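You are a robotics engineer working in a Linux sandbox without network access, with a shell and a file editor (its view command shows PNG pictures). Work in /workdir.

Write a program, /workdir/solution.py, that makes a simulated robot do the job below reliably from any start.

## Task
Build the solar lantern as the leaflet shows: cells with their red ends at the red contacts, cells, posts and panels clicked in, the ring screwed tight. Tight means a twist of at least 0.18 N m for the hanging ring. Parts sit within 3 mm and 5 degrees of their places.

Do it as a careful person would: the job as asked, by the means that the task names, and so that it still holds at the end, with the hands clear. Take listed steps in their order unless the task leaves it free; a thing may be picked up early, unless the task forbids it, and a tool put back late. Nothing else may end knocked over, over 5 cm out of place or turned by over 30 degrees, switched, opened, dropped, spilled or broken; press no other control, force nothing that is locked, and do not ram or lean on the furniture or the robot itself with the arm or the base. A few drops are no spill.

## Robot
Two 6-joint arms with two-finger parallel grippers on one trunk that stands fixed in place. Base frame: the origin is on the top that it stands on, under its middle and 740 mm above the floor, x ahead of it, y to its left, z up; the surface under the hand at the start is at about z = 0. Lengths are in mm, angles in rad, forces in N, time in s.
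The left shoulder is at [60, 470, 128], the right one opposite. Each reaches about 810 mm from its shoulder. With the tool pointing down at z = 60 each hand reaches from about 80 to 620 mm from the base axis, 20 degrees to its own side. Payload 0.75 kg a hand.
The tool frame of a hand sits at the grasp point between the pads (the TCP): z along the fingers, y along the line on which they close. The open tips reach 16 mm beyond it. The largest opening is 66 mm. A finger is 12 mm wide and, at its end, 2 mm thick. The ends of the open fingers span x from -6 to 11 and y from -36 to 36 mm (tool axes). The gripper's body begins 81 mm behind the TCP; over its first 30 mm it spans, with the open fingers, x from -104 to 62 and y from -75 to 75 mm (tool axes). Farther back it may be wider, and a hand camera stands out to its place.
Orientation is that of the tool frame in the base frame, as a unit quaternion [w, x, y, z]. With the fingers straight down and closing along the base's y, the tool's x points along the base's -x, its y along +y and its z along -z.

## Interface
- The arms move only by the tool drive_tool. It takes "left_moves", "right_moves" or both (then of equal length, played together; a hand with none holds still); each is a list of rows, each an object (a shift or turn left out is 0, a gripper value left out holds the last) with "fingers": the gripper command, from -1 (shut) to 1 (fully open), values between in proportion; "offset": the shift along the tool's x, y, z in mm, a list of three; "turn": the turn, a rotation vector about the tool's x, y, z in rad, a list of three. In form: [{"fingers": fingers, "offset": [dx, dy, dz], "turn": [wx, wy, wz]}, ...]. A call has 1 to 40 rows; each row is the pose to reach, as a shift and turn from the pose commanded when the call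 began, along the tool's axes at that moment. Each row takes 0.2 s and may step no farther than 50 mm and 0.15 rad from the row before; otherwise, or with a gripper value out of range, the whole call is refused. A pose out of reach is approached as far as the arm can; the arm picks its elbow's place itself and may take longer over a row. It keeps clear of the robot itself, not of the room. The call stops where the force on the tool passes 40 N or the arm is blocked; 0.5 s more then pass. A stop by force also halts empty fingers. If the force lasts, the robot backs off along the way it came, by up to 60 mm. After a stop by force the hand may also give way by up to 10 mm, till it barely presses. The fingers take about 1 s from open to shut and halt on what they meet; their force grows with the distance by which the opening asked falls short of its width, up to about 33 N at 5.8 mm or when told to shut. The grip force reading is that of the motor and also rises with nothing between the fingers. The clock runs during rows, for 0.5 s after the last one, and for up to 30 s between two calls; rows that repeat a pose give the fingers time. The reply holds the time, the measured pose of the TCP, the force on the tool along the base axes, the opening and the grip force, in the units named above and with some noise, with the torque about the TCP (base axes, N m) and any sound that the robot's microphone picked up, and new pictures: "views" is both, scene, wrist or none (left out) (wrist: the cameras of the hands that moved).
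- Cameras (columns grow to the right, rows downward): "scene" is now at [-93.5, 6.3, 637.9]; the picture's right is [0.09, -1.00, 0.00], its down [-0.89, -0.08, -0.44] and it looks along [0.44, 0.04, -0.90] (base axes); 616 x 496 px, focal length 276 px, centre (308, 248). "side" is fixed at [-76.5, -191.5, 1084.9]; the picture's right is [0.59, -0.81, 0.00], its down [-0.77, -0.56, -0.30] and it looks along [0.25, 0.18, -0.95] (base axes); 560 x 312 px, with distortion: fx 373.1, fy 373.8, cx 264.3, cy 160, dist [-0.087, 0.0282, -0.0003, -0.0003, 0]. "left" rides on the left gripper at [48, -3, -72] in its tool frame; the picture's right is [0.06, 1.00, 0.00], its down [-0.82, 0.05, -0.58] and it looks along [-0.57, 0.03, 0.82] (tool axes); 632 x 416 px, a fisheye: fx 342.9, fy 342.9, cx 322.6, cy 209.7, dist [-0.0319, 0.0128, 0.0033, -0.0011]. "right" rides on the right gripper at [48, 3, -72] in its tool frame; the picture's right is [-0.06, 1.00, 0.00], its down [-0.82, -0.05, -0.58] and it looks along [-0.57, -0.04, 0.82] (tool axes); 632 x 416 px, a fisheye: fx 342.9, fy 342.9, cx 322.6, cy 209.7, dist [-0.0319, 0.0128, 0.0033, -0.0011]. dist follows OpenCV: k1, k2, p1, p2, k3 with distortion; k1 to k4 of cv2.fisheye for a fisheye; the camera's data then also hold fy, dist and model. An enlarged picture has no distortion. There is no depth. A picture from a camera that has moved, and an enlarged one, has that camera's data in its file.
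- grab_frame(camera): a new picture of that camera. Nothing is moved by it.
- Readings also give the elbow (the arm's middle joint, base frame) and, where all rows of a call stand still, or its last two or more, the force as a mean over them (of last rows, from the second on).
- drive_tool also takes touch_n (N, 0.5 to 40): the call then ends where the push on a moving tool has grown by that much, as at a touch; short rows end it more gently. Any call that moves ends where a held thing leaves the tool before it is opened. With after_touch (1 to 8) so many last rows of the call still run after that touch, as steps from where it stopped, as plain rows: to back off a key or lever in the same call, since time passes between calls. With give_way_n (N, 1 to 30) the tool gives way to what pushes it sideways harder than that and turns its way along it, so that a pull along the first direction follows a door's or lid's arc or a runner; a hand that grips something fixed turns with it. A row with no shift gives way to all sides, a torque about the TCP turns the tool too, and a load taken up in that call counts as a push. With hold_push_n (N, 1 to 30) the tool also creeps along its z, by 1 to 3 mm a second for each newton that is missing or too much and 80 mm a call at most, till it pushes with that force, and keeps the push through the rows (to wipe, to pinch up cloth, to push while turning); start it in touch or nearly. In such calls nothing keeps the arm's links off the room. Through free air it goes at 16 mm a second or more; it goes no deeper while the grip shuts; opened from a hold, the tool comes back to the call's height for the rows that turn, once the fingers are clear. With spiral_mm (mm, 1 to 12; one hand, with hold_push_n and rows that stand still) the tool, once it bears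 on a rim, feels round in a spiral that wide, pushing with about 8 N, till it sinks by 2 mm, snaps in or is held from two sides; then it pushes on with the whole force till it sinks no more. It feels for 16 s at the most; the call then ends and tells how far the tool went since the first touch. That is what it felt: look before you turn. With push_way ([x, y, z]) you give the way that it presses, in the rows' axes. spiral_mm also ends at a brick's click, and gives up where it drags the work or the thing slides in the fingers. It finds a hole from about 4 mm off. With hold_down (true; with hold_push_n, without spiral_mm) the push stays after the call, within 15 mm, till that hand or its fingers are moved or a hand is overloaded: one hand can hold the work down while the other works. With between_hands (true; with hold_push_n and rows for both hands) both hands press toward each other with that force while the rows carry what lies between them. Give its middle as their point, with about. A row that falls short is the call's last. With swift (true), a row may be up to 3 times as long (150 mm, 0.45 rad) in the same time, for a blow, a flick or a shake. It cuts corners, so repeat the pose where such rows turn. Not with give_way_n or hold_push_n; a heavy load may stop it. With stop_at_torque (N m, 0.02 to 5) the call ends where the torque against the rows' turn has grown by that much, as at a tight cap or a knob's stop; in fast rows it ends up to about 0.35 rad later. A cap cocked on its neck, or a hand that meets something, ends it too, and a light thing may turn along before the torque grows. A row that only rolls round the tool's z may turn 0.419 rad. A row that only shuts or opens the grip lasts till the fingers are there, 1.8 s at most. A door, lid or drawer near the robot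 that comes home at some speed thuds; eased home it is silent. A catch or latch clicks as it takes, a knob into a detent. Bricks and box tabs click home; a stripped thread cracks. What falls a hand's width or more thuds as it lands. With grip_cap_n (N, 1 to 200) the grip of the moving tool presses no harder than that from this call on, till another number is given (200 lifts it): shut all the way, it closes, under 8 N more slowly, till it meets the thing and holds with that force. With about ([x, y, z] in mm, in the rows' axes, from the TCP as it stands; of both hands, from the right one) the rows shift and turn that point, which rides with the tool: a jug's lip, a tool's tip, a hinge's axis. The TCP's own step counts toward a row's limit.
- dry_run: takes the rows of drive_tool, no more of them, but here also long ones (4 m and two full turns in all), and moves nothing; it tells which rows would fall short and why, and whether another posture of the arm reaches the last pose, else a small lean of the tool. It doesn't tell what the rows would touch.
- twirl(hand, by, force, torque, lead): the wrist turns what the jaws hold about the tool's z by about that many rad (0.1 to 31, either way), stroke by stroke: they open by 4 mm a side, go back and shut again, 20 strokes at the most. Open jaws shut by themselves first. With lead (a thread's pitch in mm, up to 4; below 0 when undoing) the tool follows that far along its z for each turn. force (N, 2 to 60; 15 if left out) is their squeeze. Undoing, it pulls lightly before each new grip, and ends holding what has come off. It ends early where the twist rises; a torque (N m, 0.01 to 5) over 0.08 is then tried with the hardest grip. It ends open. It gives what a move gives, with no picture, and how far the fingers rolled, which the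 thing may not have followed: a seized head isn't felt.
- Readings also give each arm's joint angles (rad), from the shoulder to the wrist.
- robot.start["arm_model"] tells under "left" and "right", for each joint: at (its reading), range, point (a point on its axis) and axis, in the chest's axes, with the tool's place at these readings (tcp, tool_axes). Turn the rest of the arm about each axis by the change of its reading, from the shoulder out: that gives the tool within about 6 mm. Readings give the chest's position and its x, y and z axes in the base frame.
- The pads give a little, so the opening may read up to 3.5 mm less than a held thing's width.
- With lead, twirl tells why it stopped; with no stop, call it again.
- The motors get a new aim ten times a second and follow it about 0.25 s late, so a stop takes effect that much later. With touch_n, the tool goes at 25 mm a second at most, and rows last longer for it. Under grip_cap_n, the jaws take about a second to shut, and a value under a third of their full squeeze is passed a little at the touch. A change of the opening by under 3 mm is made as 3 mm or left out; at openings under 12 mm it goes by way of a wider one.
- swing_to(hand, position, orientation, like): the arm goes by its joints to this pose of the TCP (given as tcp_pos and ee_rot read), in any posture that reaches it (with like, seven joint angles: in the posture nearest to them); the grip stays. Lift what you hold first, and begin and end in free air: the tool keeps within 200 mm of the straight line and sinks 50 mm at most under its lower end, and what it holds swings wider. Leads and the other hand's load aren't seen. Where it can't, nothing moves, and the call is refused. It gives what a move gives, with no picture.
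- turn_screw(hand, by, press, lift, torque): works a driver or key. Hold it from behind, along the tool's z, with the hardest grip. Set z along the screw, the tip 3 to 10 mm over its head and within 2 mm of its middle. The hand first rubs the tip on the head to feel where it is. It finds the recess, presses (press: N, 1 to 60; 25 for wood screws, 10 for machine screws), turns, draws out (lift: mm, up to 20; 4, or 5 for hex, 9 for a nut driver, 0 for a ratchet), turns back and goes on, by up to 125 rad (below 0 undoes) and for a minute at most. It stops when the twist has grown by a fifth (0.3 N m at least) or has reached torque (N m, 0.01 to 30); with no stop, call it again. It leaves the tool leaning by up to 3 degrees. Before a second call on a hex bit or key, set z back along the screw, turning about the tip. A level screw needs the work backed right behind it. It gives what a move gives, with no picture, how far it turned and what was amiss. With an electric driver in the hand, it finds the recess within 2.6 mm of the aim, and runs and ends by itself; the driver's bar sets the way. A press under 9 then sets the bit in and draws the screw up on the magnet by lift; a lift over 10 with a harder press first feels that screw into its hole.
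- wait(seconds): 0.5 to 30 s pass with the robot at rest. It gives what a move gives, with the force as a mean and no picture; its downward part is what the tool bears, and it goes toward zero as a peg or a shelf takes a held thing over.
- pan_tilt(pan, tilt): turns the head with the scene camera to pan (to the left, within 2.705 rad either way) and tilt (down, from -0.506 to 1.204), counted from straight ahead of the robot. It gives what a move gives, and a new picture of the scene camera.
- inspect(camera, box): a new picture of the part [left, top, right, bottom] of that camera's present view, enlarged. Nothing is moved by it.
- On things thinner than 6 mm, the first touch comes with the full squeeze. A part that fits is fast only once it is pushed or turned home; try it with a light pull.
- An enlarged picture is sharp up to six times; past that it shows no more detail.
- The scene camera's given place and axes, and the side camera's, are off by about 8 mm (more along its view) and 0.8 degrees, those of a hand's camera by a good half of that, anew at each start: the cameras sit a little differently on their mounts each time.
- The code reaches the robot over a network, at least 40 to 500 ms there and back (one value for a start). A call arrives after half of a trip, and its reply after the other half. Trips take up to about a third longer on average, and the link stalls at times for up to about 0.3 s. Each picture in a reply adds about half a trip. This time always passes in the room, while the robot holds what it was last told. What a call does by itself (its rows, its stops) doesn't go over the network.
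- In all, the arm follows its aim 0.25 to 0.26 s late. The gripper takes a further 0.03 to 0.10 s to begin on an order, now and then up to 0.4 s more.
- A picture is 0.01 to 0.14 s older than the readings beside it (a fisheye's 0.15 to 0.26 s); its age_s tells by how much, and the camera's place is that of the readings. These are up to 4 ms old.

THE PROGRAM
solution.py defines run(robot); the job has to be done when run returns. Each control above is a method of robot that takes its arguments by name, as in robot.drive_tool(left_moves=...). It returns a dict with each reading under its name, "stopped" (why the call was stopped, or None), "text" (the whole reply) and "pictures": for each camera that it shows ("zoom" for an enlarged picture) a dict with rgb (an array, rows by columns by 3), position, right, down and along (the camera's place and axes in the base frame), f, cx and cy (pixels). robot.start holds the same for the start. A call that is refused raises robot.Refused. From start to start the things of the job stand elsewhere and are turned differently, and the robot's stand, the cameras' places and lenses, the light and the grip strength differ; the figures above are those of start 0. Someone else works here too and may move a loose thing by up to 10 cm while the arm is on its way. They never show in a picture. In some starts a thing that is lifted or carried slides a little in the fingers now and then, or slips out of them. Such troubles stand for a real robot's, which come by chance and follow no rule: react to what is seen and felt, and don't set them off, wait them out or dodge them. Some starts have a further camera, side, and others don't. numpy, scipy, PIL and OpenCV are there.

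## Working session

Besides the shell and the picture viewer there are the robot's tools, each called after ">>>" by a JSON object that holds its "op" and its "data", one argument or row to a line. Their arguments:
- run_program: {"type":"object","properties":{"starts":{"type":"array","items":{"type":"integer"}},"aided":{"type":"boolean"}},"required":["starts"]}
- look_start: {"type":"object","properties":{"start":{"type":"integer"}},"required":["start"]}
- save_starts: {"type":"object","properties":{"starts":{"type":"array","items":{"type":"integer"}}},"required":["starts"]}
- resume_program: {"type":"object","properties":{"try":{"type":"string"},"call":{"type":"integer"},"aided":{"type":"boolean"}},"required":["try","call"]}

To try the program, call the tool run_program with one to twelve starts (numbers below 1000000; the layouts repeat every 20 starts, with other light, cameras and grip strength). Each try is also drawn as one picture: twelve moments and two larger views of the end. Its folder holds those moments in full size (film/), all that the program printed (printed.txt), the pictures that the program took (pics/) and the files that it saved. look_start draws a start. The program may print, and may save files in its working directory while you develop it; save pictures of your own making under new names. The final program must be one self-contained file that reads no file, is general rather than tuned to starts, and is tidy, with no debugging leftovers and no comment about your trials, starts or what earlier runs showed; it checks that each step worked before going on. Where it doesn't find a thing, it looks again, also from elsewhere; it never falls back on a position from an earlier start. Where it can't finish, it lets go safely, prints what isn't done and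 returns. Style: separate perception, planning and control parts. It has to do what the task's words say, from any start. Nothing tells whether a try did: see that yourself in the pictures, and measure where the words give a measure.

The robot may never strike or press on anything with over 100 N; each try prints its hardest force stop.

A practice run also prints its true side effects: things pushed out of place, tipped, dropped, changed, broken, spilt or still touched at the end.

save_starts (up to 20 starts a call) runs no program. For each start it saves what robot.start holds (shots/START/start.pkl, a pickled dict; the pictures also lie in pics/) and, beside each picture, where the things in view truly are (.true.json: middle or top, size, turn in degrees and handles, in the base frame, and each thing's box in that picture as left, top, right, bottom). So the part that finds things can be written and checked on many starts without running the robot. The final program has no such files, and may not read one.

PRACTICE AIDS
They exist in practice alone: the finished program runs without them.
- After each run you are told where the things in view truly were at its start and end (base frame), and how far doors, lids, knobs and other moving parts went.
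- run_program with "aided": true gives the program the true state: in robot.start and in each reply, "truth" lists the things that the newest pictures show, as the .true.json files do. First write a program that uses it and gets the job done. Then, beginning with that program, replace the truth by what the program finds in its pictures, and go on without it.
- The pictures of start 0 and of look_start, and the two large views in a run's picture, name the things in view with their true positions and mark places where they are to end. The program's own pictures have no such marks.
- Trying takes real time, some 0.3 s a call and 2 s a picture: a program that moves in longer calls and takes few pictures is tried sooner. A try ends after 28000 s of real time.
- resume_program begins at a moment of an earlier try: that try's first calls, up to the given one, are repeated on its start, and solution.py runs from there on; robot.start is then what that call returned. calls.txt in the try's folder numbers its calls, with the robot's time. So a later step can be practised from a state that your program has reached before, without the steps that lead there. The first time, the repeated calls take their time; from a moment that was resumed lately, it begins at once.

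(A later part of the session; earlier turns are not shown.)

```bash
cd /workdir && for r in 039_start44 043_start66 044_start77 049_start98 054_start116 054_start117; do echo "=== $r"; cat runs/$r/printed.txt | tail -5; awk '/> install solar panel/{c++} c>=1' runs/$r/log.txt | grep -E "install|let_go|heard|> push|> grasp|! |found|truth|track|< examine|< locate|< relax.*load" | cut -c1-200 | grep -v "> push post" | head -60; done
```

```text
=== 039_start44
Step 17: the lantern is not where it was seen.
Step 17: the solar panel can't be fitted as it is held.
Step 17: the solar panel doesn't click.
Step 17: the solar panel can't be taken as planned.
done 18 unheard 1
[1051 1776s] > install solar panel (0.0,31.0,128.8 y0.0 l0.0)
[1051 1776s]    > grasp solar panel Grasp
[1056 1786s]      track solar panel [322, 323] 0.99/283 0.91/212  => -1.3 1.5 0.8 |-0.1 -0.2 4.3
[1056 1786s]     < locate 2.13 
[1064 1797s]     track solar panel [324, 325] 1.00/301 0.89/144  => -1.0 0.0 -0.7 |-0.4 -0.0 0.6
[1065 1807s]    ! travel the arm was stopped in row 32 (right hand): the force on the tool passed its limit at 42 N (the readings are from after the stop); the commanded pose is now the measured one
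[1065 1807s]   ! insert the arm was stopped in row 32 (right hand): the force on the tool passed its limit at 42 N (the readings are from after the stop); the commanded pose is now the measured one
[1065 1807s]  ! install the arm was stopped in row 32 (right hand): the force on the tool passed its limit at 42 N (the readings are from after the stop); the commanded pose is now the measured one
[1066 1807s]   track deck [326] 0.74/469 | 0.73/475 | 0.40/259  => 12.1 10.2 0.0 |0.1 -0.6 -14.1
[1066 1807s] > install solar panel (0.0,31.0,128.8 y0.0 l0.0)
[1072 1818s]      track solar panel [327, 328] 0.84/285 0.97/119 | 0.93/285 0.97/118 | 0.92/288 0.98/117 | 0.55/172 0.41/40 WIDE => 1.3 -0.2 -0.6 |-2.1 -13.2 -0.1
[1099 1847s]    < relax  F[-2.8 -7.8 -3.2] w24.8 load(4.0,30.3,137.8 y-0.2 l0.8)
[1103 1850s]    ! lower the lantern is not where it was seen
[1103 1850s]   ! insert the lantern is not where it was seen
[1103 1850s]  ! install the lantern is not where it was seen
[1105 1858s]   track deck [351] 0.39/249 | 0.74/462 | 0.75/463 WIDE => 9.5 -1.1 -0.1 |0.1 -0.1 -0.2
[1105 1858s] > install solar panel (0.0,31.0,128.8 y0.0 l0.0)
[1105 1858s]   ! insert the solar panel can't be fitted as it is held
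[1105 1858s]  ! install the solar panel can't be fitted as it is held
[1110 1879s]     < relax  F[ -0.9 -10.8  -2.1] w24.8 load(-85.4,-120.6,2.9 y110.0 l0.5)
[1110 1879s]     > let_go right None (90.7,101.3,0.0 y9.4 l0.0)
[1118 1897s]   track deck [352] 0.74/457 | 0.74/458 | 0.74/458  => 0.1 0.0 -0.1 |0.0 -0.1 -0.0
[1121 1897s]   found 0 of 0 [353, 354, 355] 
[1121 1897s] > install solar panel (0.0,31.0,128.8 y0.0 l0.0)
[1121 1897s]    > grasp solar panel Grasp
[1126 1924s]      track solar panel [356, 357] 1.00/289 0.91/57  => -2.5 -1.2 -0.2 |-0.1 -0.5 0.3
[1126 1924s]     < locate 2.79 
[1134 1934s]     track solar panel [358, 359] 1.00/305 0.68/12  => -0.2 0.0 -0.2 |-0.1 -0.2 0.0
[1138 1946s]     < relax  F[-0.5  0.6 -0.8] w24.8 load(-43.7,-112.6,-0.6 y-165.0 l0.2)
[1138 1946s]     > let_go left None (90.9,58.8,0.0 y94.3 l0.0)
[1141 1952s]    > grasp solar panel Grasp
[1146 1958s]      track solar panel [360, 361] 1.00/295 0.96/157  => 0.3 -0.0 -0.3 |0.1 -0.1 0.0
[1146 1958s]     < locate 0.39 
[1154 1969s]     track solar panel [362, 363] 0.99/310 0.98/135  => -0.1 0.1 -0.1 |0.2 0.0 -0.2
[1158 1979s]      track solar panel [364, 365] 0.92/292 0.91/125 | 0.93/293 0.91/125 | 0.64/208 0.92/125 | 0.93/293 0.91/126  => 0.0 0.0 0.1 |0.1 -0.0 0.0
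[1174 1996s]    < relax  F[ 0.7  0.2 -2.4] w24.8 load(0.5,31.8,130.7 y179.7 l0.6)
[1174 1996s]   > let_go left base (-0.0,31.0,128.8 y180.0 l0.0)
[1177 2001s]   > push solar panel
[1218 2081s]   > push solar panel
[1260 2163s]   ! secure the solar panel doesn't click
[1260 2163s]  ! install the solar panel doesn't click
[1262 2170s]   track deck [372] 0.72/446 | 0.72/446 | 0.72/446  => 0.2 -0.6 -0.1 |0.0 -0.2 0.2
[1265 2170s]   found 0 of 0 [373, 374, 375] 
[1265 2170s] > install solar panel (0.0,31.0,128.8 y0.0 l0.0)
[1265 2170s]    > grasp solar panel Grasp
[1270 2183s]      track solar panel [376, 377] 0.83/235 0.93/122 | 0.83/236 0.93/122 | 0.72/208 0.91/119 | 0.50/144 0.48/60  => -1.1 1.2 0.2 |-0.2 -0.4 -5.5
[1270 2183s]     < locate 1.62 
[1270 2183s]     ! grasp the solar panel can't be taken as planned
[1270 2183s]    ! take the solar panel can't be taken as planned
[1270 2183s]   ! fetch the solar panel can't be taken as planned
[1270 2183s]  ! install the solar panel can't be taken as planned
[1272 2190s]   track deck [378] 0.74/451 | 0.74/452 | 0.74/451  => 0.2 -0.1 -0.1 |-0.0 -0.1 -0.0
[1275 2190s]   found 0 of 0 [379, 380, 381] 
[1275 2190s] > install solar panel (0.0,31.0,128.8 y0.0 l0.0)
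[1275 2190s]    > grasp solar panel Grasp
[1280 2202s]      track solar panel [382, 383] 0.87/251 0.97/131 | 0.88/253 0.98/132 | 0.73/215 0.95/127 | 0.88/251 0.98/132  => -0.3 -0.1 0.5 |-0.2 -0.1 -0.0
[1280 2202s]     < locate 0.60 
[1288 2214s]     track solar panel [384, 385] 0.91/282 0.95/118 | 0.91/284 0.79/99 | 0.54/176 0.95/112 | 0.91/284 0.79/99  => -0.4 -0.0 -0.4 |-1.4 -0.2 -0.4
[1292 2220s]      track solar panel [386, 387] 0.94/296 0.97/117  => -0.1 -0.0 0.2 |-0.1 -0.0 0.1
[1307 2235s]    < relax  F[1.  1.7 1.2] w24.8 load(-0.7,32.0,131.2 y0.3 l0.5)
=== 043_start66
Step 18: the solar panel doesn't click.
Step 18: the grip missed the solar panel.
Step 18: the grip missed the solar panel.
done 18 unheard 0
[931 1373s] > install solar panel (0.0,31.0,128.8 y0.0 l0.0)
[931 1373s]    > grasp solar panel Grasp
[937 1388s]      track solar panel [273, 274] 1.00/297 0.78/53  => -0.4 0.4 -0.5 |0.0 -0.1 -0.0
[937 1388s]     < locate 0.81 
[947 1400s]     track solar panel [275, 276] 0.83/215 0.73/17 | 0.97/228 0.00/0 WIDE => 6.8 -0.1 1.2 |0.2 0.6 -0.2
[952 1416s]      track solar panel [277, 278] 0.80/189 0.68/78 | 0.79/189 0.69/78 | 0.96/262 0.92/91 WIDE => -8.1 0.1 -1.5 |0.6 -0.2 0.1
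[969 1430s]    < relax  F[0.6 0.5 0.6] w24.8 load(-0.0,31.5,131.2 y179.9 l0.2)
[969 1430s]   > let_go right base (-0.0,31.0,128.8 y180.0 l0.0)
[972 1435s]   > push solar panel
[983 1456s]      CALL drive_tool None ['heard: snap']
[985 1460s] > install solar panel (0.0,-31.0,128.8 y0.0 l0.0)
[991 1471s]    found 0 of 1 [285] 
[995 1478s]    found 1 of 1 [286] solar panel(24.7,-191.9,15.9 y89.4 l0.7)
[995 1478s]    > grasp solar panel Grasp
[1000 1485s]      track solar panel [287, 288] 1.00/288 1.00/186  => 0.0 0.4 -0.0 |0.1 -0.4 0.2
[1000 1485s]     < locate 0.43 
[1008 1494s]     track solar panel [289, 290] 0.99/301 0.96/120  => -0.7 -0.0 -0.4 |0.3 0.5 -0.4
[1012 1502s]      track solar panel [291, 292] 0.87/264 0.95/127 | 0.87/263 0.95/127 | 0.87/265 0.94/126 | 0.87/264 0.95/127  => -0.0 -0.0 0.3 |-0.4 -0.2 0.1
[1029 1516s]    < relax  F[-0.5 -4.6 -2. ] w24.8 load(-0.4,-30.5,131.2 y0.4 l0.5)
[1029 1516s]   > let_go right base (-0.0,-31.0,128.8 y-0.0 l0.0)
[1032 1522s]   > push solar panel
[1054 1560s]   > push solar panel
[1078 1602s]   ! secure the solar panel doesn't click
[1078 1602s]  ! install the solar panel doesn't click
[1079 1602s]   track deck [299] 0.83/545 | 0.83/545 | 0.83/545  => 0.8 0.8 -0.1 |0.1 -0.1 0.0
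[1082 1602s]   found 0 of 0 [300, 301, 302] 
[1082 1602s] > install solar panel (0.0,-31.0,128.8 y0.0 l0.0)
[1082 1602s]    > grasp solar panel Grasp
[1087 1615s]      track solar panel [303, 304] 0.99/281 0.94/139  => -2.0 -0.3 1.2 |0.1 0.0 2.3
[1087 1615s]     < locate 2.32 
[1092 1623s]     ! grasp the grip missed the solar panel
[1092 1623s]    ! take the grip missed the solar panel
[1092 1623s]   ! fetch the grip missed the solar panel
[1092 1623s]  ! install the grip missed the solar panel
[1096 1632s]   track deck [305] 0.83/541 | 0.83/541 | 0.83/541  => 0.1 0.1 -0.1 |0.0 -0.0 0.1
[1099 1632s]   found 0 of 0 [306, 307, 308] 
[1099 1632s] > install solar panel (0.0,-31.0,128.8 y0.0 l0.0)
[1099 1632s]    > grasp solar panel Grasp
[1104 1645s]      track solar panel [309, 310] 1.00/292 0.95/143  => 0.5 -0.1 0.8 |0.1 0.2 0.2
[1104 1645s]     < locate 0.97 
[1109 1652s]     ! grasp the grip missed the solar panel
[1109 1652s]    ! take the grip missed the solar panel
[1109 1652s]   ! fetch the grip missed the solar panel
[1109 1652s]  ! install the grip missed the solar panel
[1113 1662s]   track deck [311] 0.83/545 | 0.83/545 | 0.83/545  => 0.0 -0.1 -0.0 |-0.0 -0.0 0.4
[1116 1662s]   found 0 of 0 [312, 313, 314] 
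[1116 1662s] > install solar panel (0.0,-31.0,128.8 y0.0 l0.0)
[1116 1662s]    > grasp solar panel Grasp
[1121 1674s]      track solar panel [315, 316] 0.97/278 0.95/150  => -0.4 0.3 -0.2 |0.1 -0.4 0.4
[1121 1674s]     < locate 0.52 
[1129 1684s]     track solar panel [317, 318] 1.00/303 0.94/132  => -0.4 0.1 -0.5 |0.1 -0.1 -0.2
[1133 1688s]      track solar panel [319, 320] 1.00/303 0.93/132  => -0.0 -0.0 0.1 |-0.1 -0.0 0.0
[1148 1699s]    < relax  F[-1.1  5.2 -3.3] w24.8 load(0.6,-31.0,131.7 y-179.8 l0.7)
[1148 1699s]   > let_go left base (-0.0,-31.0,128.8 y-180.0 l0.0)
[1151 1706s]   > push solar panel
[1160 1720s]      CALL drive_tool None ['heard: snap']
=== 044_start77
Step 16: the ring is not seen in the fingers.
Step 16: the ring can't be fitted as it is held.
Step 16: the ring can't be fitted as it is held.
Step 17: the solar panel doesn't click.
done 18 unheard 0
[1581 2974s] > install solar panel (0.0,31.0,128.8 y0.0 l0.0)
[1587 2988s]     track solar panel [433, 434] 0.99/325 1.00/205  => -0.2 0.3 -0.2 |-0.0 -0.1 -0.1
[1587 2988s]    < locate 0.44 
[1587 2988s]    > grasp solar panel Grasp
[1592 2996s]      track solar panel [435, 436] 0.97/280 0.72/121  => -1.2 -0.4 0.4 |-0.2 -0.0 0.0
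[1592 2996s]     < locate 1.31 
[1600 3007s]     track solar panel [437, 438] 1.00/318 0.72/72  => -0.1 -0.4 0.0 |-4.7 0.3 1.4
[1604 3019s]      track solar panel [439, 440] 0.98/317 0.95/83  => 0.0 -0.0 0.0 |-0.7 0.0 0.0
[1620 3036s]    < relax  F[-0.9 -4.1 -2.1] w24.8 load(-0.8,32.1,131.5 y0.1 l0.8)
[1620 3036s]   > let_go right base (-0.0,31.0,128.8 y0.0 l0.0)
[1623 3042s]   > push solar panel
[1669 3133s]   > push solar panel
[1710 3215s]   ! secure the solar panel doesn't click
[1710 3215s]  ! install the solar panel doesn't click
[1712 3222s]   track deck [447] 0.79/524 | 0.79/524 | 0.79/524  => 1.1 -0.2 -0.2 |0.2 0.1 -0.2
[1715 3222s]   found 0 of 0 [448, 449, 450] 
[1715 3222s] > install solar panel (0.0,31.0,128.8 y0.0 l0.0)
[1715 3222s]    > grasp solar panel Grasp
[1720 3237s]      track solar panel [451, 452] 1.00/283 0.93/138  => -3.0 0.7 1.8 |0.3 -0.1 8.7
[1720 3237s]     < locate 3.60 
[1728 3249s]     track solar panel [453, 454] 0.99/305 0.97/126  => 0.1 -0.0 -1.2 |-0.1 0.5 -1.0
[1732 3254s]      track solar panel [455, 456] 0.99/308 0.96/129  => 0.0 -0.0 0.1 |-0.1 -0.1 0.1
[1747 3271s]    < relax  F[-2.7  6.6 -3.3] w24.8 load(0.7,30.7,131.7 y179.9 l0.6)
[1747 3271s]   > let_go left base (0.0,31.0,128.8 y-180.0 l0.0)
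[1750 3277s]   > push solar panel
[1759 3294s]      CALL drive_tool None ['heard: snap']
[1761 3298s] > install solar panel (0.0,-31.0,128.8 y0.0 l0.0)
[1761 3298s]    > grasp solar panel Grasp
[1767 3314s]      track solar panel [463, 464] 1.00/288 0.93/50  => -1.1 1.3 0.5 |0.1 -0.0 -0.1
[1767 3314s]     < locate 1.74 
[1777 3329s]     track solar panel [465, 466] 1.00/257 0.88/46  => -0.5 -0.1 -0.5 |-0.0 0.0 -0.5
[1782 3343s]      track solar panel [467, 468] 0.98/250 1.00/149  => -0.1 0.0 0.0 |0.4 0.0 0.1
[1797 3359s]    < relax  F[-1.  -3.6 -1. ] w24.8 load(-0.7,-30.9,130.7 y-179.9 l0.6)
[1797 3359s]   > let_go right base (-0.0,-31.0,128.8 y180.0 l0.0)
[1800 3364s]   > push solar panel
[1810 3387s]      CALL drive_tool None ['heard: snap']
=== 049_start98
Step 17: the solar panel doesn't click.
done 18 unheard 0
[933 1703s] > install solar panel (0.0,31.0,128.8 y0.0 l0.0)
[933 1703s]    > grasp solar panel Grasp
[940 1720s]      track solar panel [269, 270] 1.00/285 0.99/212  => -3.3 -0.6 1.1 |-0.1 0.1 0.3
[940 1720s]     < locate 3.56 
[948 1732s]     track solar panel [271, 272] 0.97/301 0.87/129  => -0.7 -0.2 -0.8 |-0.3 -0.1 0.7
[952 1744s]      track solar panel [273, 274] 0.87/272 0.96/133 | 0.87/274 0.96/133 | 0.62/197 0.90/126 | 0.87/273 0.96/133  => -0.0 -0.0 0.3 |-0.0 -0.2 -0.1
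[964 1760s]    < relax  F[1.4 1.4 1. ] w24.8 load(-0.4,31.5,133.0 y0.1 l0.3)
[967 1761s]   > let_go right base (0.0,31.0,128.8 y0.0 l0.0)
[970 1767s]   > push solar panel
[1016 1865s]   > push solar panel
[1061 1961s]   ! secure the solar panel doesn't click
[1061 1961s]  ! install the solar panel doesn't click
[1063 1968s]   track deck [281] 0.82/518 | 0.82/516 | 0.82/516  => -0.4 -0.8 0.1 |-0.1 0.1 -0.7
[1066 1968s]   found 0 of 0 [282, 283, 284] 
[1066 1968s] > install solar panel (0.0,31.0,128.8 y0.0 l0.0)
[1066 1968s]    > grasp solar panel Grasp
[1071 1983s]      track solar panel [285, 286] 0.98/287 0.91/129  => -0.6 0.7 1.0 |0.2 -0.2 2.5
[1071 1983s]     < locate 1.32 
[1079 1994s]     track solar panel [287, 288] 0.98/311 0.99/122  => -1.1 0.0 -0.8 |1.0 0.3 2.6
[1083 2000s]      track solar panel [289, 290] 0.99/318 0.99/90  => 0.0 0.0 0.1 |-0.0 -0.0 -0.2
[1095 2015s]    < relax  F[-1.   2.1 -2.3] w25.1 load(0.5,31.0,132.1 y179.9 l0.6)
[1098 2017s]   > let_go left base (-0.0,31.0,128.8 y180.0 l0.0)
[1101 2023s]   > push solar panel
[1110 2040s]      CALL drive_tool None ['heard: snap']
[1112 2044s] > install solar panel (0.0,-31.0,128.8 y0.0 l0.0)
[1112 2044s]    > grasp solar panel Grasp
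[1118 2059s]      track solar panel [297, 298] 1.00/309 0.89/72  => -3.1 0.2 0.8 |-0.1 0.1 0.2
[1118 2059s]     < locate 3.17 
[1126 2071s]     track solar panel [299, 300] 1.00/243 1.00/25  => -0.2 -0.2 -0.8 |-0.7 -0.1 0.1
[1131 2084s]      track solar panel [301, 302] 0.99/240 1.00/183  => -0.2 -0.0 0.1 |-0.0 0.3 -0.0
[1144 2101s]    < relax  F[-0.1 -2.4 -1.3] w24.8 load(-0.4,-31.0,130.8 y180.0 l0.5)
[1147 2102s]   > let_go right base (0.0,-31.0,128.8 y180.0 l0.0)
[1150 2108s]   > push solar panel
[1162 2135s]      CALL drive_tool None ['heard: snap']
=== 054_start116
Step 17: the solar panel is not where it was seen.
Step 17: the solar panel doesn't click.
done 18 unheard 0
[937 1369s] > install solar panel (0.0,31.0,128.8 y0.0 l0.0)
[937 1369s]    > grasp solar panel Grasp
[944 1386s]      track solar panel [279, 280] 0.54/155 0.71/153 | 0.43/119 0.54/121 | 0.47/176 0.74/164 | 0.53/148 0.56/123  => 0.4 3.3 -0.4 |-0.1 0.0 -4.7
[944 1386s]      ! locate the solar panel is not where it was seen
[944 1386s]     ! grasp the solar panel is not where it was seen
[944 1386s]    ! take the solar panel is not where it was seen
[944 1386s]   ! fetch the solar panel is not where it was seen
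[944 1386s]  ! install the solar panel is not where it was seen
[946 1392s]   track deck [281] 0.75/591 | 0.75/591 | 0.75/591  => -0.3 -0.2 0.1 |0.1 -0.0 -0.4
[950 1392s]   found 1 of 1 [282, 283, 284, 285] solar panel(23.4,-192.5,17.1 y-90.0 l7.0)
[950 1392s] > install solar panel (0.0,31.0,128.8 y0.0 l0.0)
[955 1409s]     track solar panel [286, 287] 0.98/322 1.00/255  => -0.1 0.4 -1.3 |-0.1 0.1 0.2
[955 1409s]    < locate 1.39 
[955 1409s]    > grasp solar panel Grasp
[960 1414s]      track solar panel [288, 289] 0.98/284 1.00/147  => -0.3 0.2 -1.0 |-0.3 0.4 -0.1
[960 1414s]     < locate 1.02 
[968 1424s]     track solar panel [290, 291] 0.96/300 1.00/100  => -0.2 -0.2 -1.5 |-4.9 1.1 1.3
[972 1434s]      track solar panel [292, 293] 0.96/313 0.94/88  => -0.3 -0.4 1.0 |-1.1 -0.5 -0.2
[984 1444s]    < relax  F[-0.2 -4.7 -2.5] w24.8 load(-0.4,31.7,131.4 y0.1 l0.6)
[987 1445s]   > let_go right base (0.0,31.0,128.8 y-0.0 l0.0)
[990 1450s]   > push solar panel
[1033 1529s]   > push solar panel
[1074 1606s]   ! secure the solar panel doesn't click
[1074 1606s]  ! install the solar panel doesn't click
[1076 1613s]   track deck [300] 0.72/567 | 0.72/567 | 0.72/567  => 1.4 0.7 0.2 |-0.2 0.1 -0.0
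[1079 1613s]   found 0 of 0 [301, 302, 303] 
[1079 1613s] > install solar panel (0.0,31.0,128.8 y0.0 l0.0)
[1079 1613s]    > grasp solar panel Grasp
[1084 1627s]      track solar panel [304, 305] 0.98/283 0.91/192  => -3.1 -0.6 1.5 |0.4 -0.1 7.3
[1084 1627s]     < locate 3.51 
[1092 1636s]     track solar panel [306, 307] 0.98/308 0.98/189  => -1.0 0.1 -0.7 |0.8 0.1 0.9
[1096 1641s]      track solar panel [308, 309] 0.98/313 0.94/153  => -0.0 0.0 0.0 |-0.0 0.0 -0.0
[1108 1651s]    < relax  F[-1.5  3.6 -1.6] w24.8 load(0.7,31.2,132.2 y-180.0 l0.6)
[1111 1652s]   > let_go left base (-0.0,31.0,128.8 y180.0 l0.0)
[1114 1657s]   > push solar panel
[1124 1673s]      CALL drive_tool None ['heard: snap']
[1126 1677s] > install solar panel (0.0,-31.0,128.8 y0.0 l0.0)
[1126 1677s]    > grasp solar panel Grasp
[1133 1697s]      track solar panel [316, 317] 1.00/289 0.97/111  => -0.6 -2.0 -0.8 |-0.0 0.2 -0.1
[1133 1697s]     < locate 2.23 
[1143 1709s]     track solar panel [318, 319] 0.96/295 0.97/42  => -0.2 -0.1 -0.1 |-0.2 0.5 0.3
[1148 1724s]      track solar panel [320, 321] 0.97/299 0.94/122  => 0.1 -0.0 -0.1 |-0.5 -0.2 0.1
[1162 1736s]    < relax  F[-0.6  0.   0.4] w24.8 load(-0.4,-30.7,131.8 y-0.0 l0.4)
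[1165 1738s]   > let_go right base (0.0,-31.0,128.8 y-0.0 l0.0)
[1168 1742s]   > push solar panel
[1179 1760s]      CALL drive_tool None ['heard: snap']
=== 054_start117
Step 18: the solar panel doesn't click.
done 18 unheard 0
[936 1453s] > install solar panel (0.0,31.0,128.8 y0.0 l0.0)
[936 1453s]    > grasp solar panel Grasp
[941 1463s]      track solar panel [279, 280] 0.61/172 0.64/136 | 0.44/133 0.17/40 | 0.97/367 0.98/189 WIDE => -1.6 2.6 1.5 |1.0 0.7 4.4
[941 1463s]     < locate 3.38 
[950 1475s]     track solar panel [281, 282] 1.00/301 0.98/142  => -0.4 -0.1 0.1 |-0.9 1.0 0.6
[954 1486s]      track solar panel [283, 284] 0.97/288 0.94/89  => -0.3 -0.1 0.6 |0.3 2.1 -0.3
[973 1505s]    < relax  F[ 0.8  0.6 -0.7] w24.8 load(-0.6,30.9,131.0 y0.2 l0.5)
[976 1506s]   > let_go right base (0.0,31.0,128.8 y-0.0 l0.0)
[979 1512s]   > push solar panel
[989 1529s]      CALL drive_tool None ['heard: snap']
[991 1534s] > install solar panel (0.0,-31.0,128.8 y0.0 l0.0)
[991 1534s]    > grasp solar panel Grasp
[996 1545s]      track solar panel [293, 294] 1.00/287 0.97/96  => -0.6 0.2 0.5 |-0.1 0.1 0.1
[996 1545s]     < locate 0.82 
[1006 1558s]     track solar panel [295, 296] 0.97/293 0.94/37  => 0.6 -0.1 -0.1 |-0.6 0.4 1.5
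[1011 1573s]      track solar panel [297, 298] 0.99/302 0.97/128  => 0.1 0.0 -0.1 |-0.1 -0.2 -0.1
[1024 1586s]    < relax  F[0.7 1.2 1. ] w24.8 load(-0.7,-30.6,131.5 y0.2 l0.7)
[1027 1587s]   > let_go right base (-0.0,-31.0,128.8 y-0.0 l0.0)
[1030 1592s]   > push solar panel
[1053 1641s]   > push solar panel
[1076 1692s]   ! secure the solar panel doesn't click
[1076 1692s]  ! install the solar panel doesn't click
[1077 1692s]   track deck [305] 0.81/572 | 0.81/572 | 0.81/571  => 1.3 -0.3 -0.3 |0.4 0.0 -0.1
[1080 1692s]   found 0 of 0 [306, 307, 308] 
[1080 1692s] > install solar panel (0.0,-31.0,128.8 y0.0 l0.0)
[1080 1692s]    > grasp solar panel Grasp
[1085 1708s]      track solar panel [309, 310] 0.98/281 0.98/193  => -3.6 1.2 1.2 |0.1 -0.1 2.5
[1085 1708s]     < locate 3.97 
[1093 1718s]     track solar panel [311, 312] 0.99/309 0.94/150  => -0.2 0.1 -1.1 |0.2 0.1 0.5
[1097 1722s]      track solar panel [313, 314] 0.99/307 0.95/163  => 0.0 -0.0 -0.0 |-0.1 0.0 -0.0
[1109 1734s]    < relax  F[-0.3  3.3 -1.5] w24.8 load(0.8,-30.8,131.8 y-179.9 l0.5)
[1112 1735s]   > let_go left base (-0.0,-31.0,128.8 y180.0 l0.0)
[1115 1741s]   > push solar panel
[1124 1756s]      CALL drive_tool None ['heard: snap']
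```

```bash
cd /workdir && cat off.py; sed -n 325,480p src/e_kin.py; sed -n 56,70p src/g_bench.py; sed -n 278,380p src/g_bench.py; ls runs/078_start168/film; tail -5 runs/078_start168/calls.txt | cut -c1-200
```

```text
"""offline: exec this, then job=state('019',15)"""
import sys,os,glob; sys.path.insert(0,'/workdir')
exec(open('/workdir/dev.py').read())
_keep=(Fit.refine,Fit.acquire,find_parts,match_ends)
exec(open('/workdir/z_dev.py').read()); Fit.refine,Fit.acquire,find_parts,match_ends=_keep
def state(run,n):
    d=glob.glob(f'/workdir/runs/{run}*')[0]
    class U(pickle.Unpickler):
        def find_class(s,m,name): return globals()[name] if name in globals() and 'numpy' not in m else super().find_class(m,name)
    u=U(open(f'{d}/state{n}.pkl','rb')); u.persistent_load=lambda i: None if i[0]=='r' else globals()[i[1]] if i[0]=='g' else globals()[i[1]].shape
    return u.load()[0]
def snap(path):
    class U(pickle.Unpickler):
        def find_class(s,m,name): return globals()[name] if name in globals() and 'numpy' not in m else super().find_class(m,name)
    u=U(open(path,'rb')); u.persistent_load=lambda i: None if i[0]=='r' else globals()[i[1]] if i[0]=='g' else globals()[i[1]].shape
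    return u.load()
Bench.track=_track; Fit.merit=_merit; Bench.fit_lantern=_fl
def pics(run,a,b,bench,cam=None):
    d=glob.glob(f'/workdir/runs/{run}*')[0]; out=[]; cam=cam or bench.scene
    for f in sorted(glob.glob(f'{d}/pics/*.png')):
        if a<=int(os.path.basename(f).split('_')[0])<=b:
            j=json.load(open(f[:-3]+'json')); j.setdefault('f',j.get('fx')); 
            out.append(View(dict(j,rgb=np.array(Image.open(f).convert('RGB'))*cam.gain),cam.body))
    return out
def pics_at(run,calls,cam):
    d=glob.glob(f'/workdir/runs/{run}*')[0]
    L=[l.split() for l in open(d+'/calls.txt') if l[0].isdigit()]
    idx=[int(l[0]) for l in L if l[3] in ('inspect','grab_frame','pan_tilt')]
    F=sorted((f for f in glob.glob(f'{d}/pics/*.png') if not os.path.basename(f).startswith('000_')),key=lambda f:int(os.path.basename(f).split('_')[0]))
    out=[]
    for c in calls:
        f=F[idx.index(c)]; j=json.load(open(f[:-3]+'json')); j.setdefault('f',j.get('fx'))
        out.append(View(dict(j,rgb=np.array(Image.open(f).convert('RGB'))*cam.gain),cam.body))
    return out


def untried(hand, pose):
    """Whether a pose differs from those that the hand has failed to get to."""
    return all(stride(pose, old) > 30 for old in hand.failures)


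def ranked(hand, room, options, brush=0.0):
    """Those of the (choice, stations) options that fit, as (ease, choice), the easiest first."""
    eased = [(ease(hand, room, stations, brush), choice) for choice, stations in options]
    return sorted([entry for entry in eased if entry[0] >= 0], key=lambda entry: -entry[0])


def ways_to_put(hand, room, kind, grip, place, entry, brush=0.0):
    """The poses in which a part, so gripped, can be put in a place."""
    poses = [place @ Pose(R=R) for R in kind.alike]
    return ranked(hand, room, [(pose, putting(kind, pose @ grip, entry, 40 - 8 * brush)) for pose in poses], brush)


@dataclass
class Grasp:
    hand: Hand
    grip: Pose      # the tool in the part's frame
    take: Pose      # the turn that relabels the part's frame before it is taken
    put: Pose       # where the part is to end


def ways_to_take(hand, room, part, grips):
    """For each of the grips that a hand can get on a part: (grip, ease, the turn that relabels the part's frame)."""
    def options(grip):
        tools = [(Pose(R=R), part.pose @ Pose(R=R) @ grip) for R in part.kind.alike]
        return [(turn, taking(part.kind, tool)) for turn, tool in tools if untried(hand, tool)]

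    best = [(grip, ranked(hand, room, options(grip))) for grip in grips]
    return [(grip, *takes[0]) for grip, takes in best if takes]


def plan_grasp(hand, room, part, takes, place, entry):
    """The best of a hand's ways to take a part that also puts it in a place, or None."""
    kind, grasps = part.kind, []
    for grip, taking_ease, turn in takes:
        for putting_ease, put in ways_to_put(hand, room, kind, grip, place, entry)[:1]:
            awkward = 0.02 * (180 - grip.lean) + 0.1 * np.linalg.norm(grip(FINGERTIP)[:2])
            grasps.append((taking_ease + putting_ease - awkward, Grasp(hand, grip, turn, put)))
    for _, grasp in sorted(grasps, key=lambda entry: -entry[0]):
        lift = max(25, headroom(room, part))
        laden = hand.imagined((part.pose @ grasp.take @ grasp.grip).raised(lift), kind.width, part, grasp.grip)
        if laden.q is not None and plan_route(laden, room, (grasp.put @ grasp.grip).raised(entry + kind.hover)):
            return grasp
    return None


def plan_fitting(hands, room, part, seat):
    """A grasp that takes a part to its seat, or None."""
    nearest = sorted(hands, key=lambda hand: np.linalg.norm(hand.foot - [seat.p, part.pose.p], axis=1).sum())
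    kind = part.kind
    grips = kind.spare if part.toppled and kind in (COLUMN, POST) else kind.grips
    grasps = (plan_grasp(hand, room, part, ways_to_take(hand, room, part, grips), seat, kind.entry) for hand in nearest)
    return next(filter(None, grasps), None)


def plan_approach(hand, room, seat):
    """The seat, turned so that the part in the hand can be brought to it with the most ease; None if it can't."""
    kind = hand.load.kind
    if kind is RING and hand.grip.lean < 170:
        return None     # it has to turn with the wrist
    ways = [wound_back(hand, pose) if kind is RING else pose
            for _, pose in ways_to_put(hand, room, kind, hand.grip, seat, kind.entry, 2.0)]
    return next((pose for pose in ways if plan_route(hand, room, pose.raised(kind.entry + kind.hover) @ hand.grip)), None)


def relayings(hands, room, part, grips, rests, spots):
    """The grasps that set a part down on one of the spots, in one of its ways of resting."""
    takes = {hand: ways_to_take(hand, room, part, grips) for hand in hands}
    for spot, hand, rest, turn in itertools.product(spots, hands, rests, (0, 35, -35, 90)):
        grasp = plan_grasp(hand, room, part, takes[hand], flat(*spot, 0, hand.azimuth(spot) + turn) @ rest, 0)
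        if grasp:
            yield grasp


def plan_detour(hands, room, part, seat, spots):
    """A grasp that stands a part on one of the spots, from where a new grasp takes it to its seat.

    A spot is preferred from which that works even if the part is set down a little amiss."""
    kind, narrow = part.kind, None
    for grasp in relayings(hands, room, part, kind.grips + kind.spare, kind.upright, spots):
        if plan_fitting(hands, room, Part(kind, grasp.put), seat):
            if all(plan_fitting(hands, room, Part(kind, grasp.put @ flat(4 * s, 4 * t, 0, 6 * s)), seat) for s in SIDES for t in SIDES):
                return grasp
            narrow = narrow or grasp
    return narrow


def plan_turn(hands, room, part, seat, spots):
    """A grasp that lays a toppled part down anew, so that it can be righted."""
    for grasp in relayings(hands, room, part, part.kind.sideways if part.toppled else [], part.kind.falls, spots[::3]):
        laid = Part(part.kind, grasp.put)
        if plan_fitting(hands, room, laid, seat) or plan_detour(hands, room, laid, seat, spots[::3]):
            return grasp
    return None


@dataclass
class Flip:
    """A grip on the edge of a plate that lies upside down. The fingers slant down to it, and tip it up as they rise."""
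    hand: Hand
    level: Pose     # the tool in the part's frame, once the plate is tipped up
    slanted: Pose   # and before
    length: float   # from that edge to the other

    def poses(self, part, roll):
        """The tool's poses with the edge down and tipped up, rolled by some degrees."""
        low, slant = part.pose @ self.slanted @ flat(0, 0, 0, roll), np.radians(SLANT)
        inward = unit(low.R[:, 2] * [1, 1, 0])
        return low, low.shifted(self.length * (1 - np.cos(slant)) * inward).raised(self.length * np.sin(slant) + 13)


def plan_flip(hands, room, part):
    """The easiest way to turn an upturned plate over where it lies, or None."""
    flips, (height, opening) = [], part.kind.rim
    for hand, yaw, roll in itertools.product(hands, range(0, 360, 90), (90, -90)):
        half = (part.shape.vertices @ rot_z(yaw))[:, 0].max()
        edge = flat(0, 0, 0, yaw) @ Pose([2.5 - half, 0, height])
        grips = [edge @ Pose(R=rot_y(90 - slant) @ rot_z(roll)) @ Pose([0, 0, 9] - FINGERTIP) for slant in (0, SLANT)]
        flip = Flip(hand, *grips, 2 * half)
        ways = [flip.poses(part, turn) for turn in (0, 180)]
        eases = [ease(hand, room, [(low, opening), (backed(low, 45), 40), (high.raised(20), opening)], 1.0) for low, high in ways]
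        if min(eases) >= 0 and untried(hand, ways[0][0]):
            flips.append((sum(eases), flip))
    for _, flip in sorted(flips, key=lambda entry: -entry[0]):
        (low, high), (_, over) = flip.poses(part, 0), flip.poses(part, 180)
        laden = flip.hand.imagined(high.raised(20), opening, part, flip.level)
        if plan_route(flip.hand, room, backed(low, 45)) and plan_route(laden, room, over.raised(20)):
            return flip
    return None


def plan_rest(hand, room, spots):
    """A place on one of the spots where the part in the hand can be set down, or None."""
    kind = hand.load.kind
    for rest, spot in itertools.product((kind.upright or [Pose()]) + kind.falls, spots):
        place = flat(*spot, 0, hand.azimuth(spot) if kind.falls else hand.load.pose.yaw) @ rest
        for _, pose in ways_to_put(hand, room, kind, hand.grip, place, 0, 2.0):
            if plan_route(hand, room, pose.raised(10) @ hand.grip):
                return pose
    return None


def wound_back(hand, place):
    """A round part's place, turned so that the wrist has its whole range left to screw it in."""
    q = hand.joints_for(place @ hand.grip)
    q[5] = -hand.chain.handedness * (hand.chain.limits[5, 1] - 0.2)
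    return flat(*place.p, (hand.pose_at(q) @ hand.grip.inv()).yaw)


def summit(bodies, point):
    def surroundings(self, part):
        """All that stands on the work top, but for one part and what it bears. The trays are in the way only of low grips."""
        return [body for body in self.fixtures + self.parts + self.snags + self.trays * part.toppled if part not in body.chain()]

    def forget_failures(self):
        self.snags = []
        for hand in self.hands:
            hand.failures = []

    def spots(self, part):
        return bare_spots(part, self.surroundings(part) + self.trays)

    def room(self, hand):
        return Room([body for body in self.everything() if hand.tool not in body.chain()])

            if self.track([view], bodies, self.base, spread(2.4, 0.5, 0.15, 2), spread(0.6 * reach, 0.5, 0.15, 25), reach, turned) >= SURE:
                return
            self.base.local = believed
        raise Setback("the lantern is not in sight")

    def still_there(self, tiles, part):
        placed = part.local
        there = confirm(facing(tiles, part), part, self.everything()) > 0.35 and gap(placed, part.local)[0] < 5
        part.local = placed
        return there

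    def lose(self, part):
        self.parts.remove(part)
        self.lost[part.kind] = part.centre * [1, 1, 0]

    def survey(self, kind, seat):
        """Find the loose parts that have gone astray, looking first in the seat that is to be filled next."""
        views = self.tiles()
        for part in [part for part in self.loose() if not self.still_there(views, part)]:
            self.lose(part)
        self.check_seat(kind, seat)
        views += [self.scene.view(self.lost[lost] + circle(110, 0)) for lost in set(self.missing()) & set(self.lost)]
        self.parts += find_parts(views, self.missing(), self.everything(), astray=True)

    def check_seat(self, kind, seat):
        """A part that is missing may have dropped into its seat, or nearly so."""
        if kind not in self.missing() or self.seated(kind, seat):
            return
        place = self.base.pose @ seat
        view = self.scene.view(place(kind.shape.vertices), 20)
        trials = [Part(kind, place @ flat(0, 0, 0, yaw)) for yaw in range(0, max(kind.period, 1), 10)]
        match, part = max(((confirm(view, part, self.everything(), 2), part) for part in trials), key=lambda entry: entry[0])
        if match > 0.55 and np.linalg.norm(part.pose.p - place.p) < 8:
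            self.parts.append(part)
            turn = (place.inv() @ part.pose).yaw
            if kind is RING or abs(wrap(turn, max(kind.period, 1))) < 3:
                part.parent, part.local = self.base, seat @ flat(0, 0, 0, turn * (kind is RING))

    def peer_at(self, hand, point):
        """Bring a hand's camera over a point. Returns whether it got there."""
        self.make_way(hand)
        self.arms[hand].jaws(WIDEST)
        poses = (gaze(hand, point, hand.azimuth(point) + yaw, tilt, 250) for yaw, tilt in ((180, 0), (180, 25), (90, 0), (-90, 0)))
        route = next(filter(None, (plan_route(hand, self.room(hand), pose) for pose in poses)), None)
        return bool(route) and self.arms[hand].attempt(route)

    def nearest_hand(self, point):
        return min(self.hands, key=lambda hand: np.linalg.norm(hand.foot - point))

    def examine(self, part):
        """Take a close look at how a stray part lies."""
        hand = self.nearest_hand(part.centre)
        if not self.peer_at(hand, part.centre):
            return
        self.locate(hand, part, 10)
        if part.leaning or part.toppled:
            # From afar, it is hard to tell one end from the other, or the length from the breadth.
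            view, middle = self.look(hand, corners_of([part]), 25), Pose(part.centre)
            others = [body for body in self.everything() if body is not part]
            rival = part.pose @ flat(0, 0, 0, 90) if part.leaning else middle @ flat(0, 0, 0, 180) @ middle.inv() @ part.pose
            same, turned = Part(part.kind, part.pose), Part(part.kind, rival)
            if confirm(view, turned, others, 2, 2) > confirm(view, same, others, 2, 2):
                part.local = turned.local

    def search(self, kind):
        """Look over the work top with the hands' cameras till a loose part of this kind is found."""
        points = [np.array([x, y, 0]) for x in (80, 230) for y in (-330, -190, -60, 60, 190, 330)]
        last = self.lost.get(kind, points[0])
        for point in sorted(points + [last], key=lambda point: np.linalg.norm(point - last)):
            hand = self.nearest_hand(point)
            if self.peer_at(hand, point):
                self.parts += find_parts([self.look(hand)], self.missing(), self.everything(), astray=True)
            if self.loose(kind):
                return
        raise Setback(f"no {kind.name} is to be found")
00_0s.png
01_44s.png
02_98s.png
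03_181s.png
04_303s.png
05_472s.png
06_657s.png
07_808s.png
08_997s.png
09_1365s.png
10_1685s.png
11_2050s.png
1357 2037.7 s drive_tool
1358 2041.1 s drive_tool
1359 2041.9 s drive_tool
1360 2043.9 s drive_tool
1361 2050.0 s drive_tool
```

View /workdir/runs/078_start168/film.png

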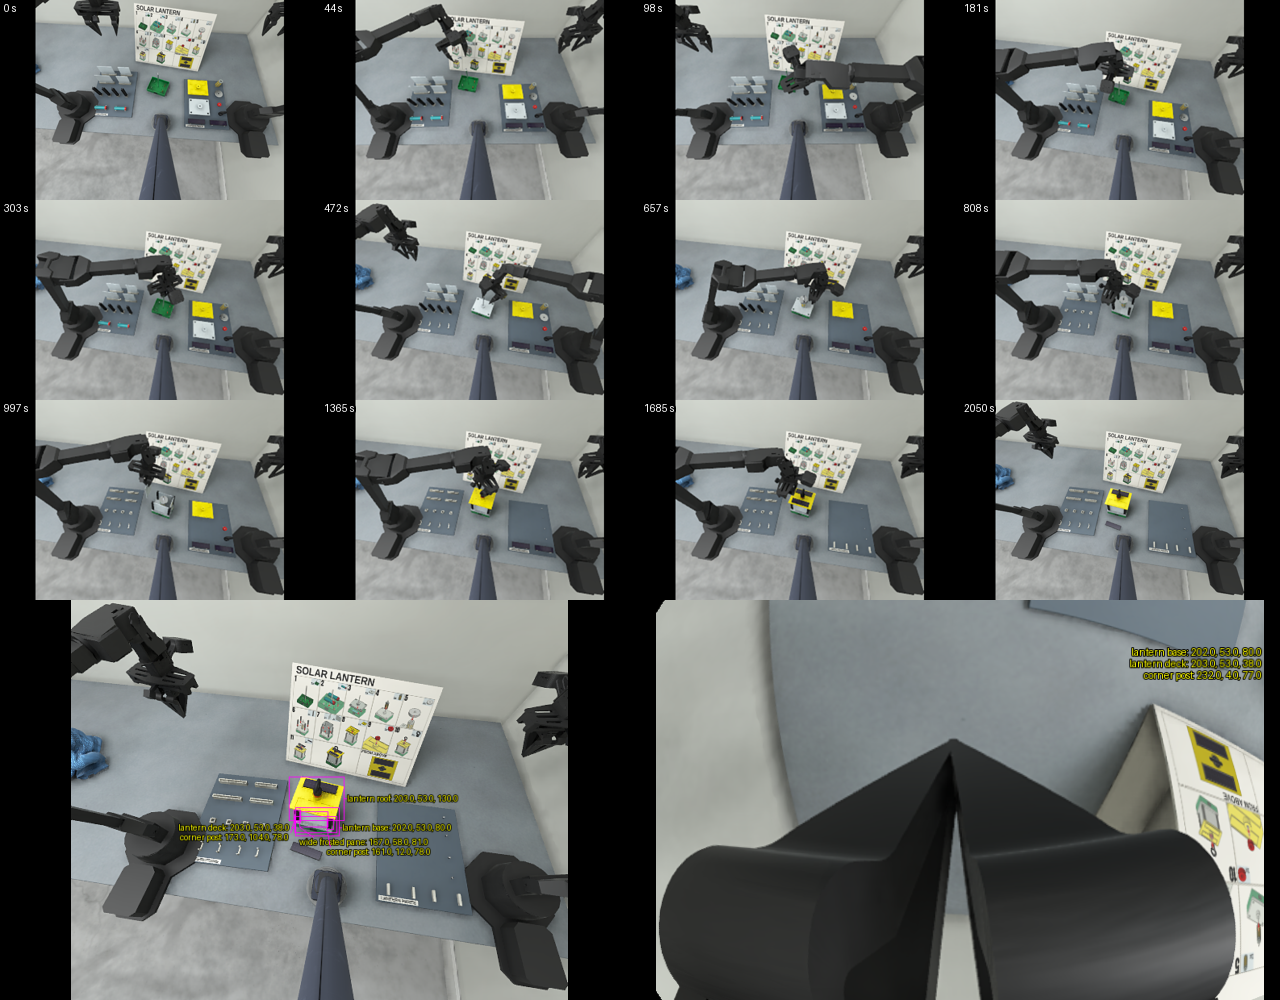

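```bash
cd /workdir && grep -n "def bare_spots" -A22 src/*.py; sed -n 270,326p src/e_kin.py; ls -d runs/*_start{8,28,48,68,88,108,128,148}/state17.pkl 2>/dev/null; ls -la dev.py; sed -n 1,40p build.py
```

```text
src/e_kin.py:521:def bare_spots(part, bodies):
src/e_kin.py-522-    """Places on the work top with room to set a part down, those near the robot first."""
src/e_kin.py-523-    grid = np.array([[x, y, 4.0] for x in range(90, 300, 20) for y in range(-200, 201, 20)])
src/e_kin.py-524-    reach = np.linalg.norm((corners_of([part]) - part.centre)[:, :2], axis=1).max()
src/e_kin.py-525-    free = (berth(grid, bodies) > max(33, 0.8 * reach + 5)) & (np.linalg.norm(grid - MAST.p, axis=1) > 100)
src/e_kin.py-526-    return [point[:2] for point in grid[free]]
src/e_kin.py-527-
src/e_kin.py-528-
src/e_kin.py-529-def plan_stand(base, bodies):
src/e_kin.py-530-    """Where the lantern had best stand: as near to where both hands work at ease as there is room."""
src/e_kin.py-531-    footprint = base.shape.skin[base.shape.skin[:, 2] < 5]
src/e_kin.py-532-    stand = base.pose
src/e_kin.py-533-    for share in np.linspace(0, 1, 30)[1:]:
src/e_kin.py-534-        further = base.pose.shifted((WORK_PLACE - base.pose.p) * [share, share, 0])
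src/e_kin.py-535-        if berth(further(footprint), bodies).min() < min(12, berth(stand(footprint), bodies).min()):
src/e_kin.py-536-            break
src/e_kin.py-537-        stand = further
src/e_kin.py-538-    return stand
src/e_kin.py-539-
src/e_kin.py-540-
src/e_kin.py-541-def plan_show(hand, room, eye):
src/e_kin.py-542-    """A route that turns the face of a held pane toward a camera, or None."""
src/e_kin.py-543-    middle = hand.foot * [0, 0.36, 0] + [230, 0, 170]
        leeway = min(leeway, hand.leeway(q))
        if leeway < np.interp(brush, [-2.5, 0, 2], [0.04, 0.02, -0.03]):
            return -1.0
    clearance = brush + min(room.clearance(hand.pieces(pose, width, loaded=False), 8.0) for pose, width in stations)
    return -1.0 if clearance < 0.2 else 1 + np.sqrt(clearance) + 4 * leeway - 0.15 * abs(q[3]) - 0.05 * abs(q[5])


def headroom(room, part):
    """How far a part has to rise to be clear of everything."""
    return next((h for h in range(0, 160, 10) if room.clearance([(part.shape, part.pose.raised(h))]) > 4), 0)


def way_out(hand, part):
    """The tool's poses that lift a part.

    One that leans on something is drawn away from it; one that lies under the rim of the arm's foot is tipped up and drawn out."""
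    tool, skin = hand.tool.pose, part.pose(part.shape.skin)
    if part.leaning:
        return [tool.shifted(20 * part.pose.R[:, 2]).raised(5)]
    reach = np.linalg.norm(skin[:, :2] - hand.foot[:2], axis=1)
    if reach.min() > FOOT_RIM or skin[:, 2].max() > 35:
        return [tool.raised(25)]
    along = unit(part.pose.R[:, 0] * [1, 1, 0])
    along *= np.sign(along @ (part.centre - hand.foot))
    heel = Pose(skin[reach.argmin()])
    turn = np.cross(along, [0, 0, 1]) * 8 / (along @ (tool(FINGERTIP) - heel.p))
    tipped = (heel @ Pose(R=rot(turn)) @ heel.inv() @ tool).raised(2)
    drawn = tipped.shifted(along * (FOOT_RIM - reach.min() + 2))
    return [tipped, drawn, Pose(drawn.p, tool.R).raised(20)]


def backed(pose, distance):
    return pose @ Pose([0, 0, -distance])


def as_gripped(hand, place, grip):
    """The grip that a hand gets, from where it is, on a part at some place: the jaws align the part with their faces."""
    return grip.nudged((place @ grip).twist_to(hand.tool.pose) * BETWEEN_JAWS)


def widest(hand, room, least):
    """How far the jaws can open where they are."""
    return next((w for w in np.arange(WIDEST, least, -6) if room.clearance(hand.pieces(hand.tool.pose, w)) > 5), least)


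def taking(kind, tool):
    """The (pose, opening) pairs that a hand goes through to take a part."""
    wide = min(kind.width + 12, WIDEST)
    return [(tool, wide), (tool.raised(25), kind.width), (backed(tool, 20), wide), (backed(tool, 45), WIDEST)]


def putting(kind, tool, entry, retreat):
    """The (pose, opening) pairs that a hand goes through to put a part down and back away from it."""
    loose = kind.width + SLACK
    return [(tool, loose), (backed(tool, 15), loose), (backed(tool, retreat), loose), (tool.raised(entry + kind.hover), kind.width)]


runs/039_start48/state17.pkl
runs/043_start68/state17.pkl
runs/049_start108/state17.pkl
runs/057_start148/state17.pkl
-rw-r--r-- 1 agent agent 4338 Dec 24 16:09 dev.py
import glob,sys,base64,zlib,re,pickletools
src=''.join(open(f).read() for f in sorted(glob.glob('/workdir/src/[a-y]_*.py')))
for extra in sys.argv[1:]:
    if '=' in extra: src+='\n'+extra+'\n'
    elif ':' in extra:
        run,step=extra.split(':'); d=glob.glob(f'/workdir/runs/{run}*')[0]
        src+='\nSTATE='+repr(base64.b85encode(zlib.compress(open(f'{d}/state{step}.pkl','rb').read())))+'\n'
        print(d,[l for l in open(d+'/log.txt') if f'=== STEP {step} ' in l or 'end call' in l])
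    else: src+='\n\n'+open('/workdir/'+extra).read()
open('/workdir/solution.py','w').write(src)
compile(src,'solution.py','exec'); print(len(src.splitlines()),'lines')
```

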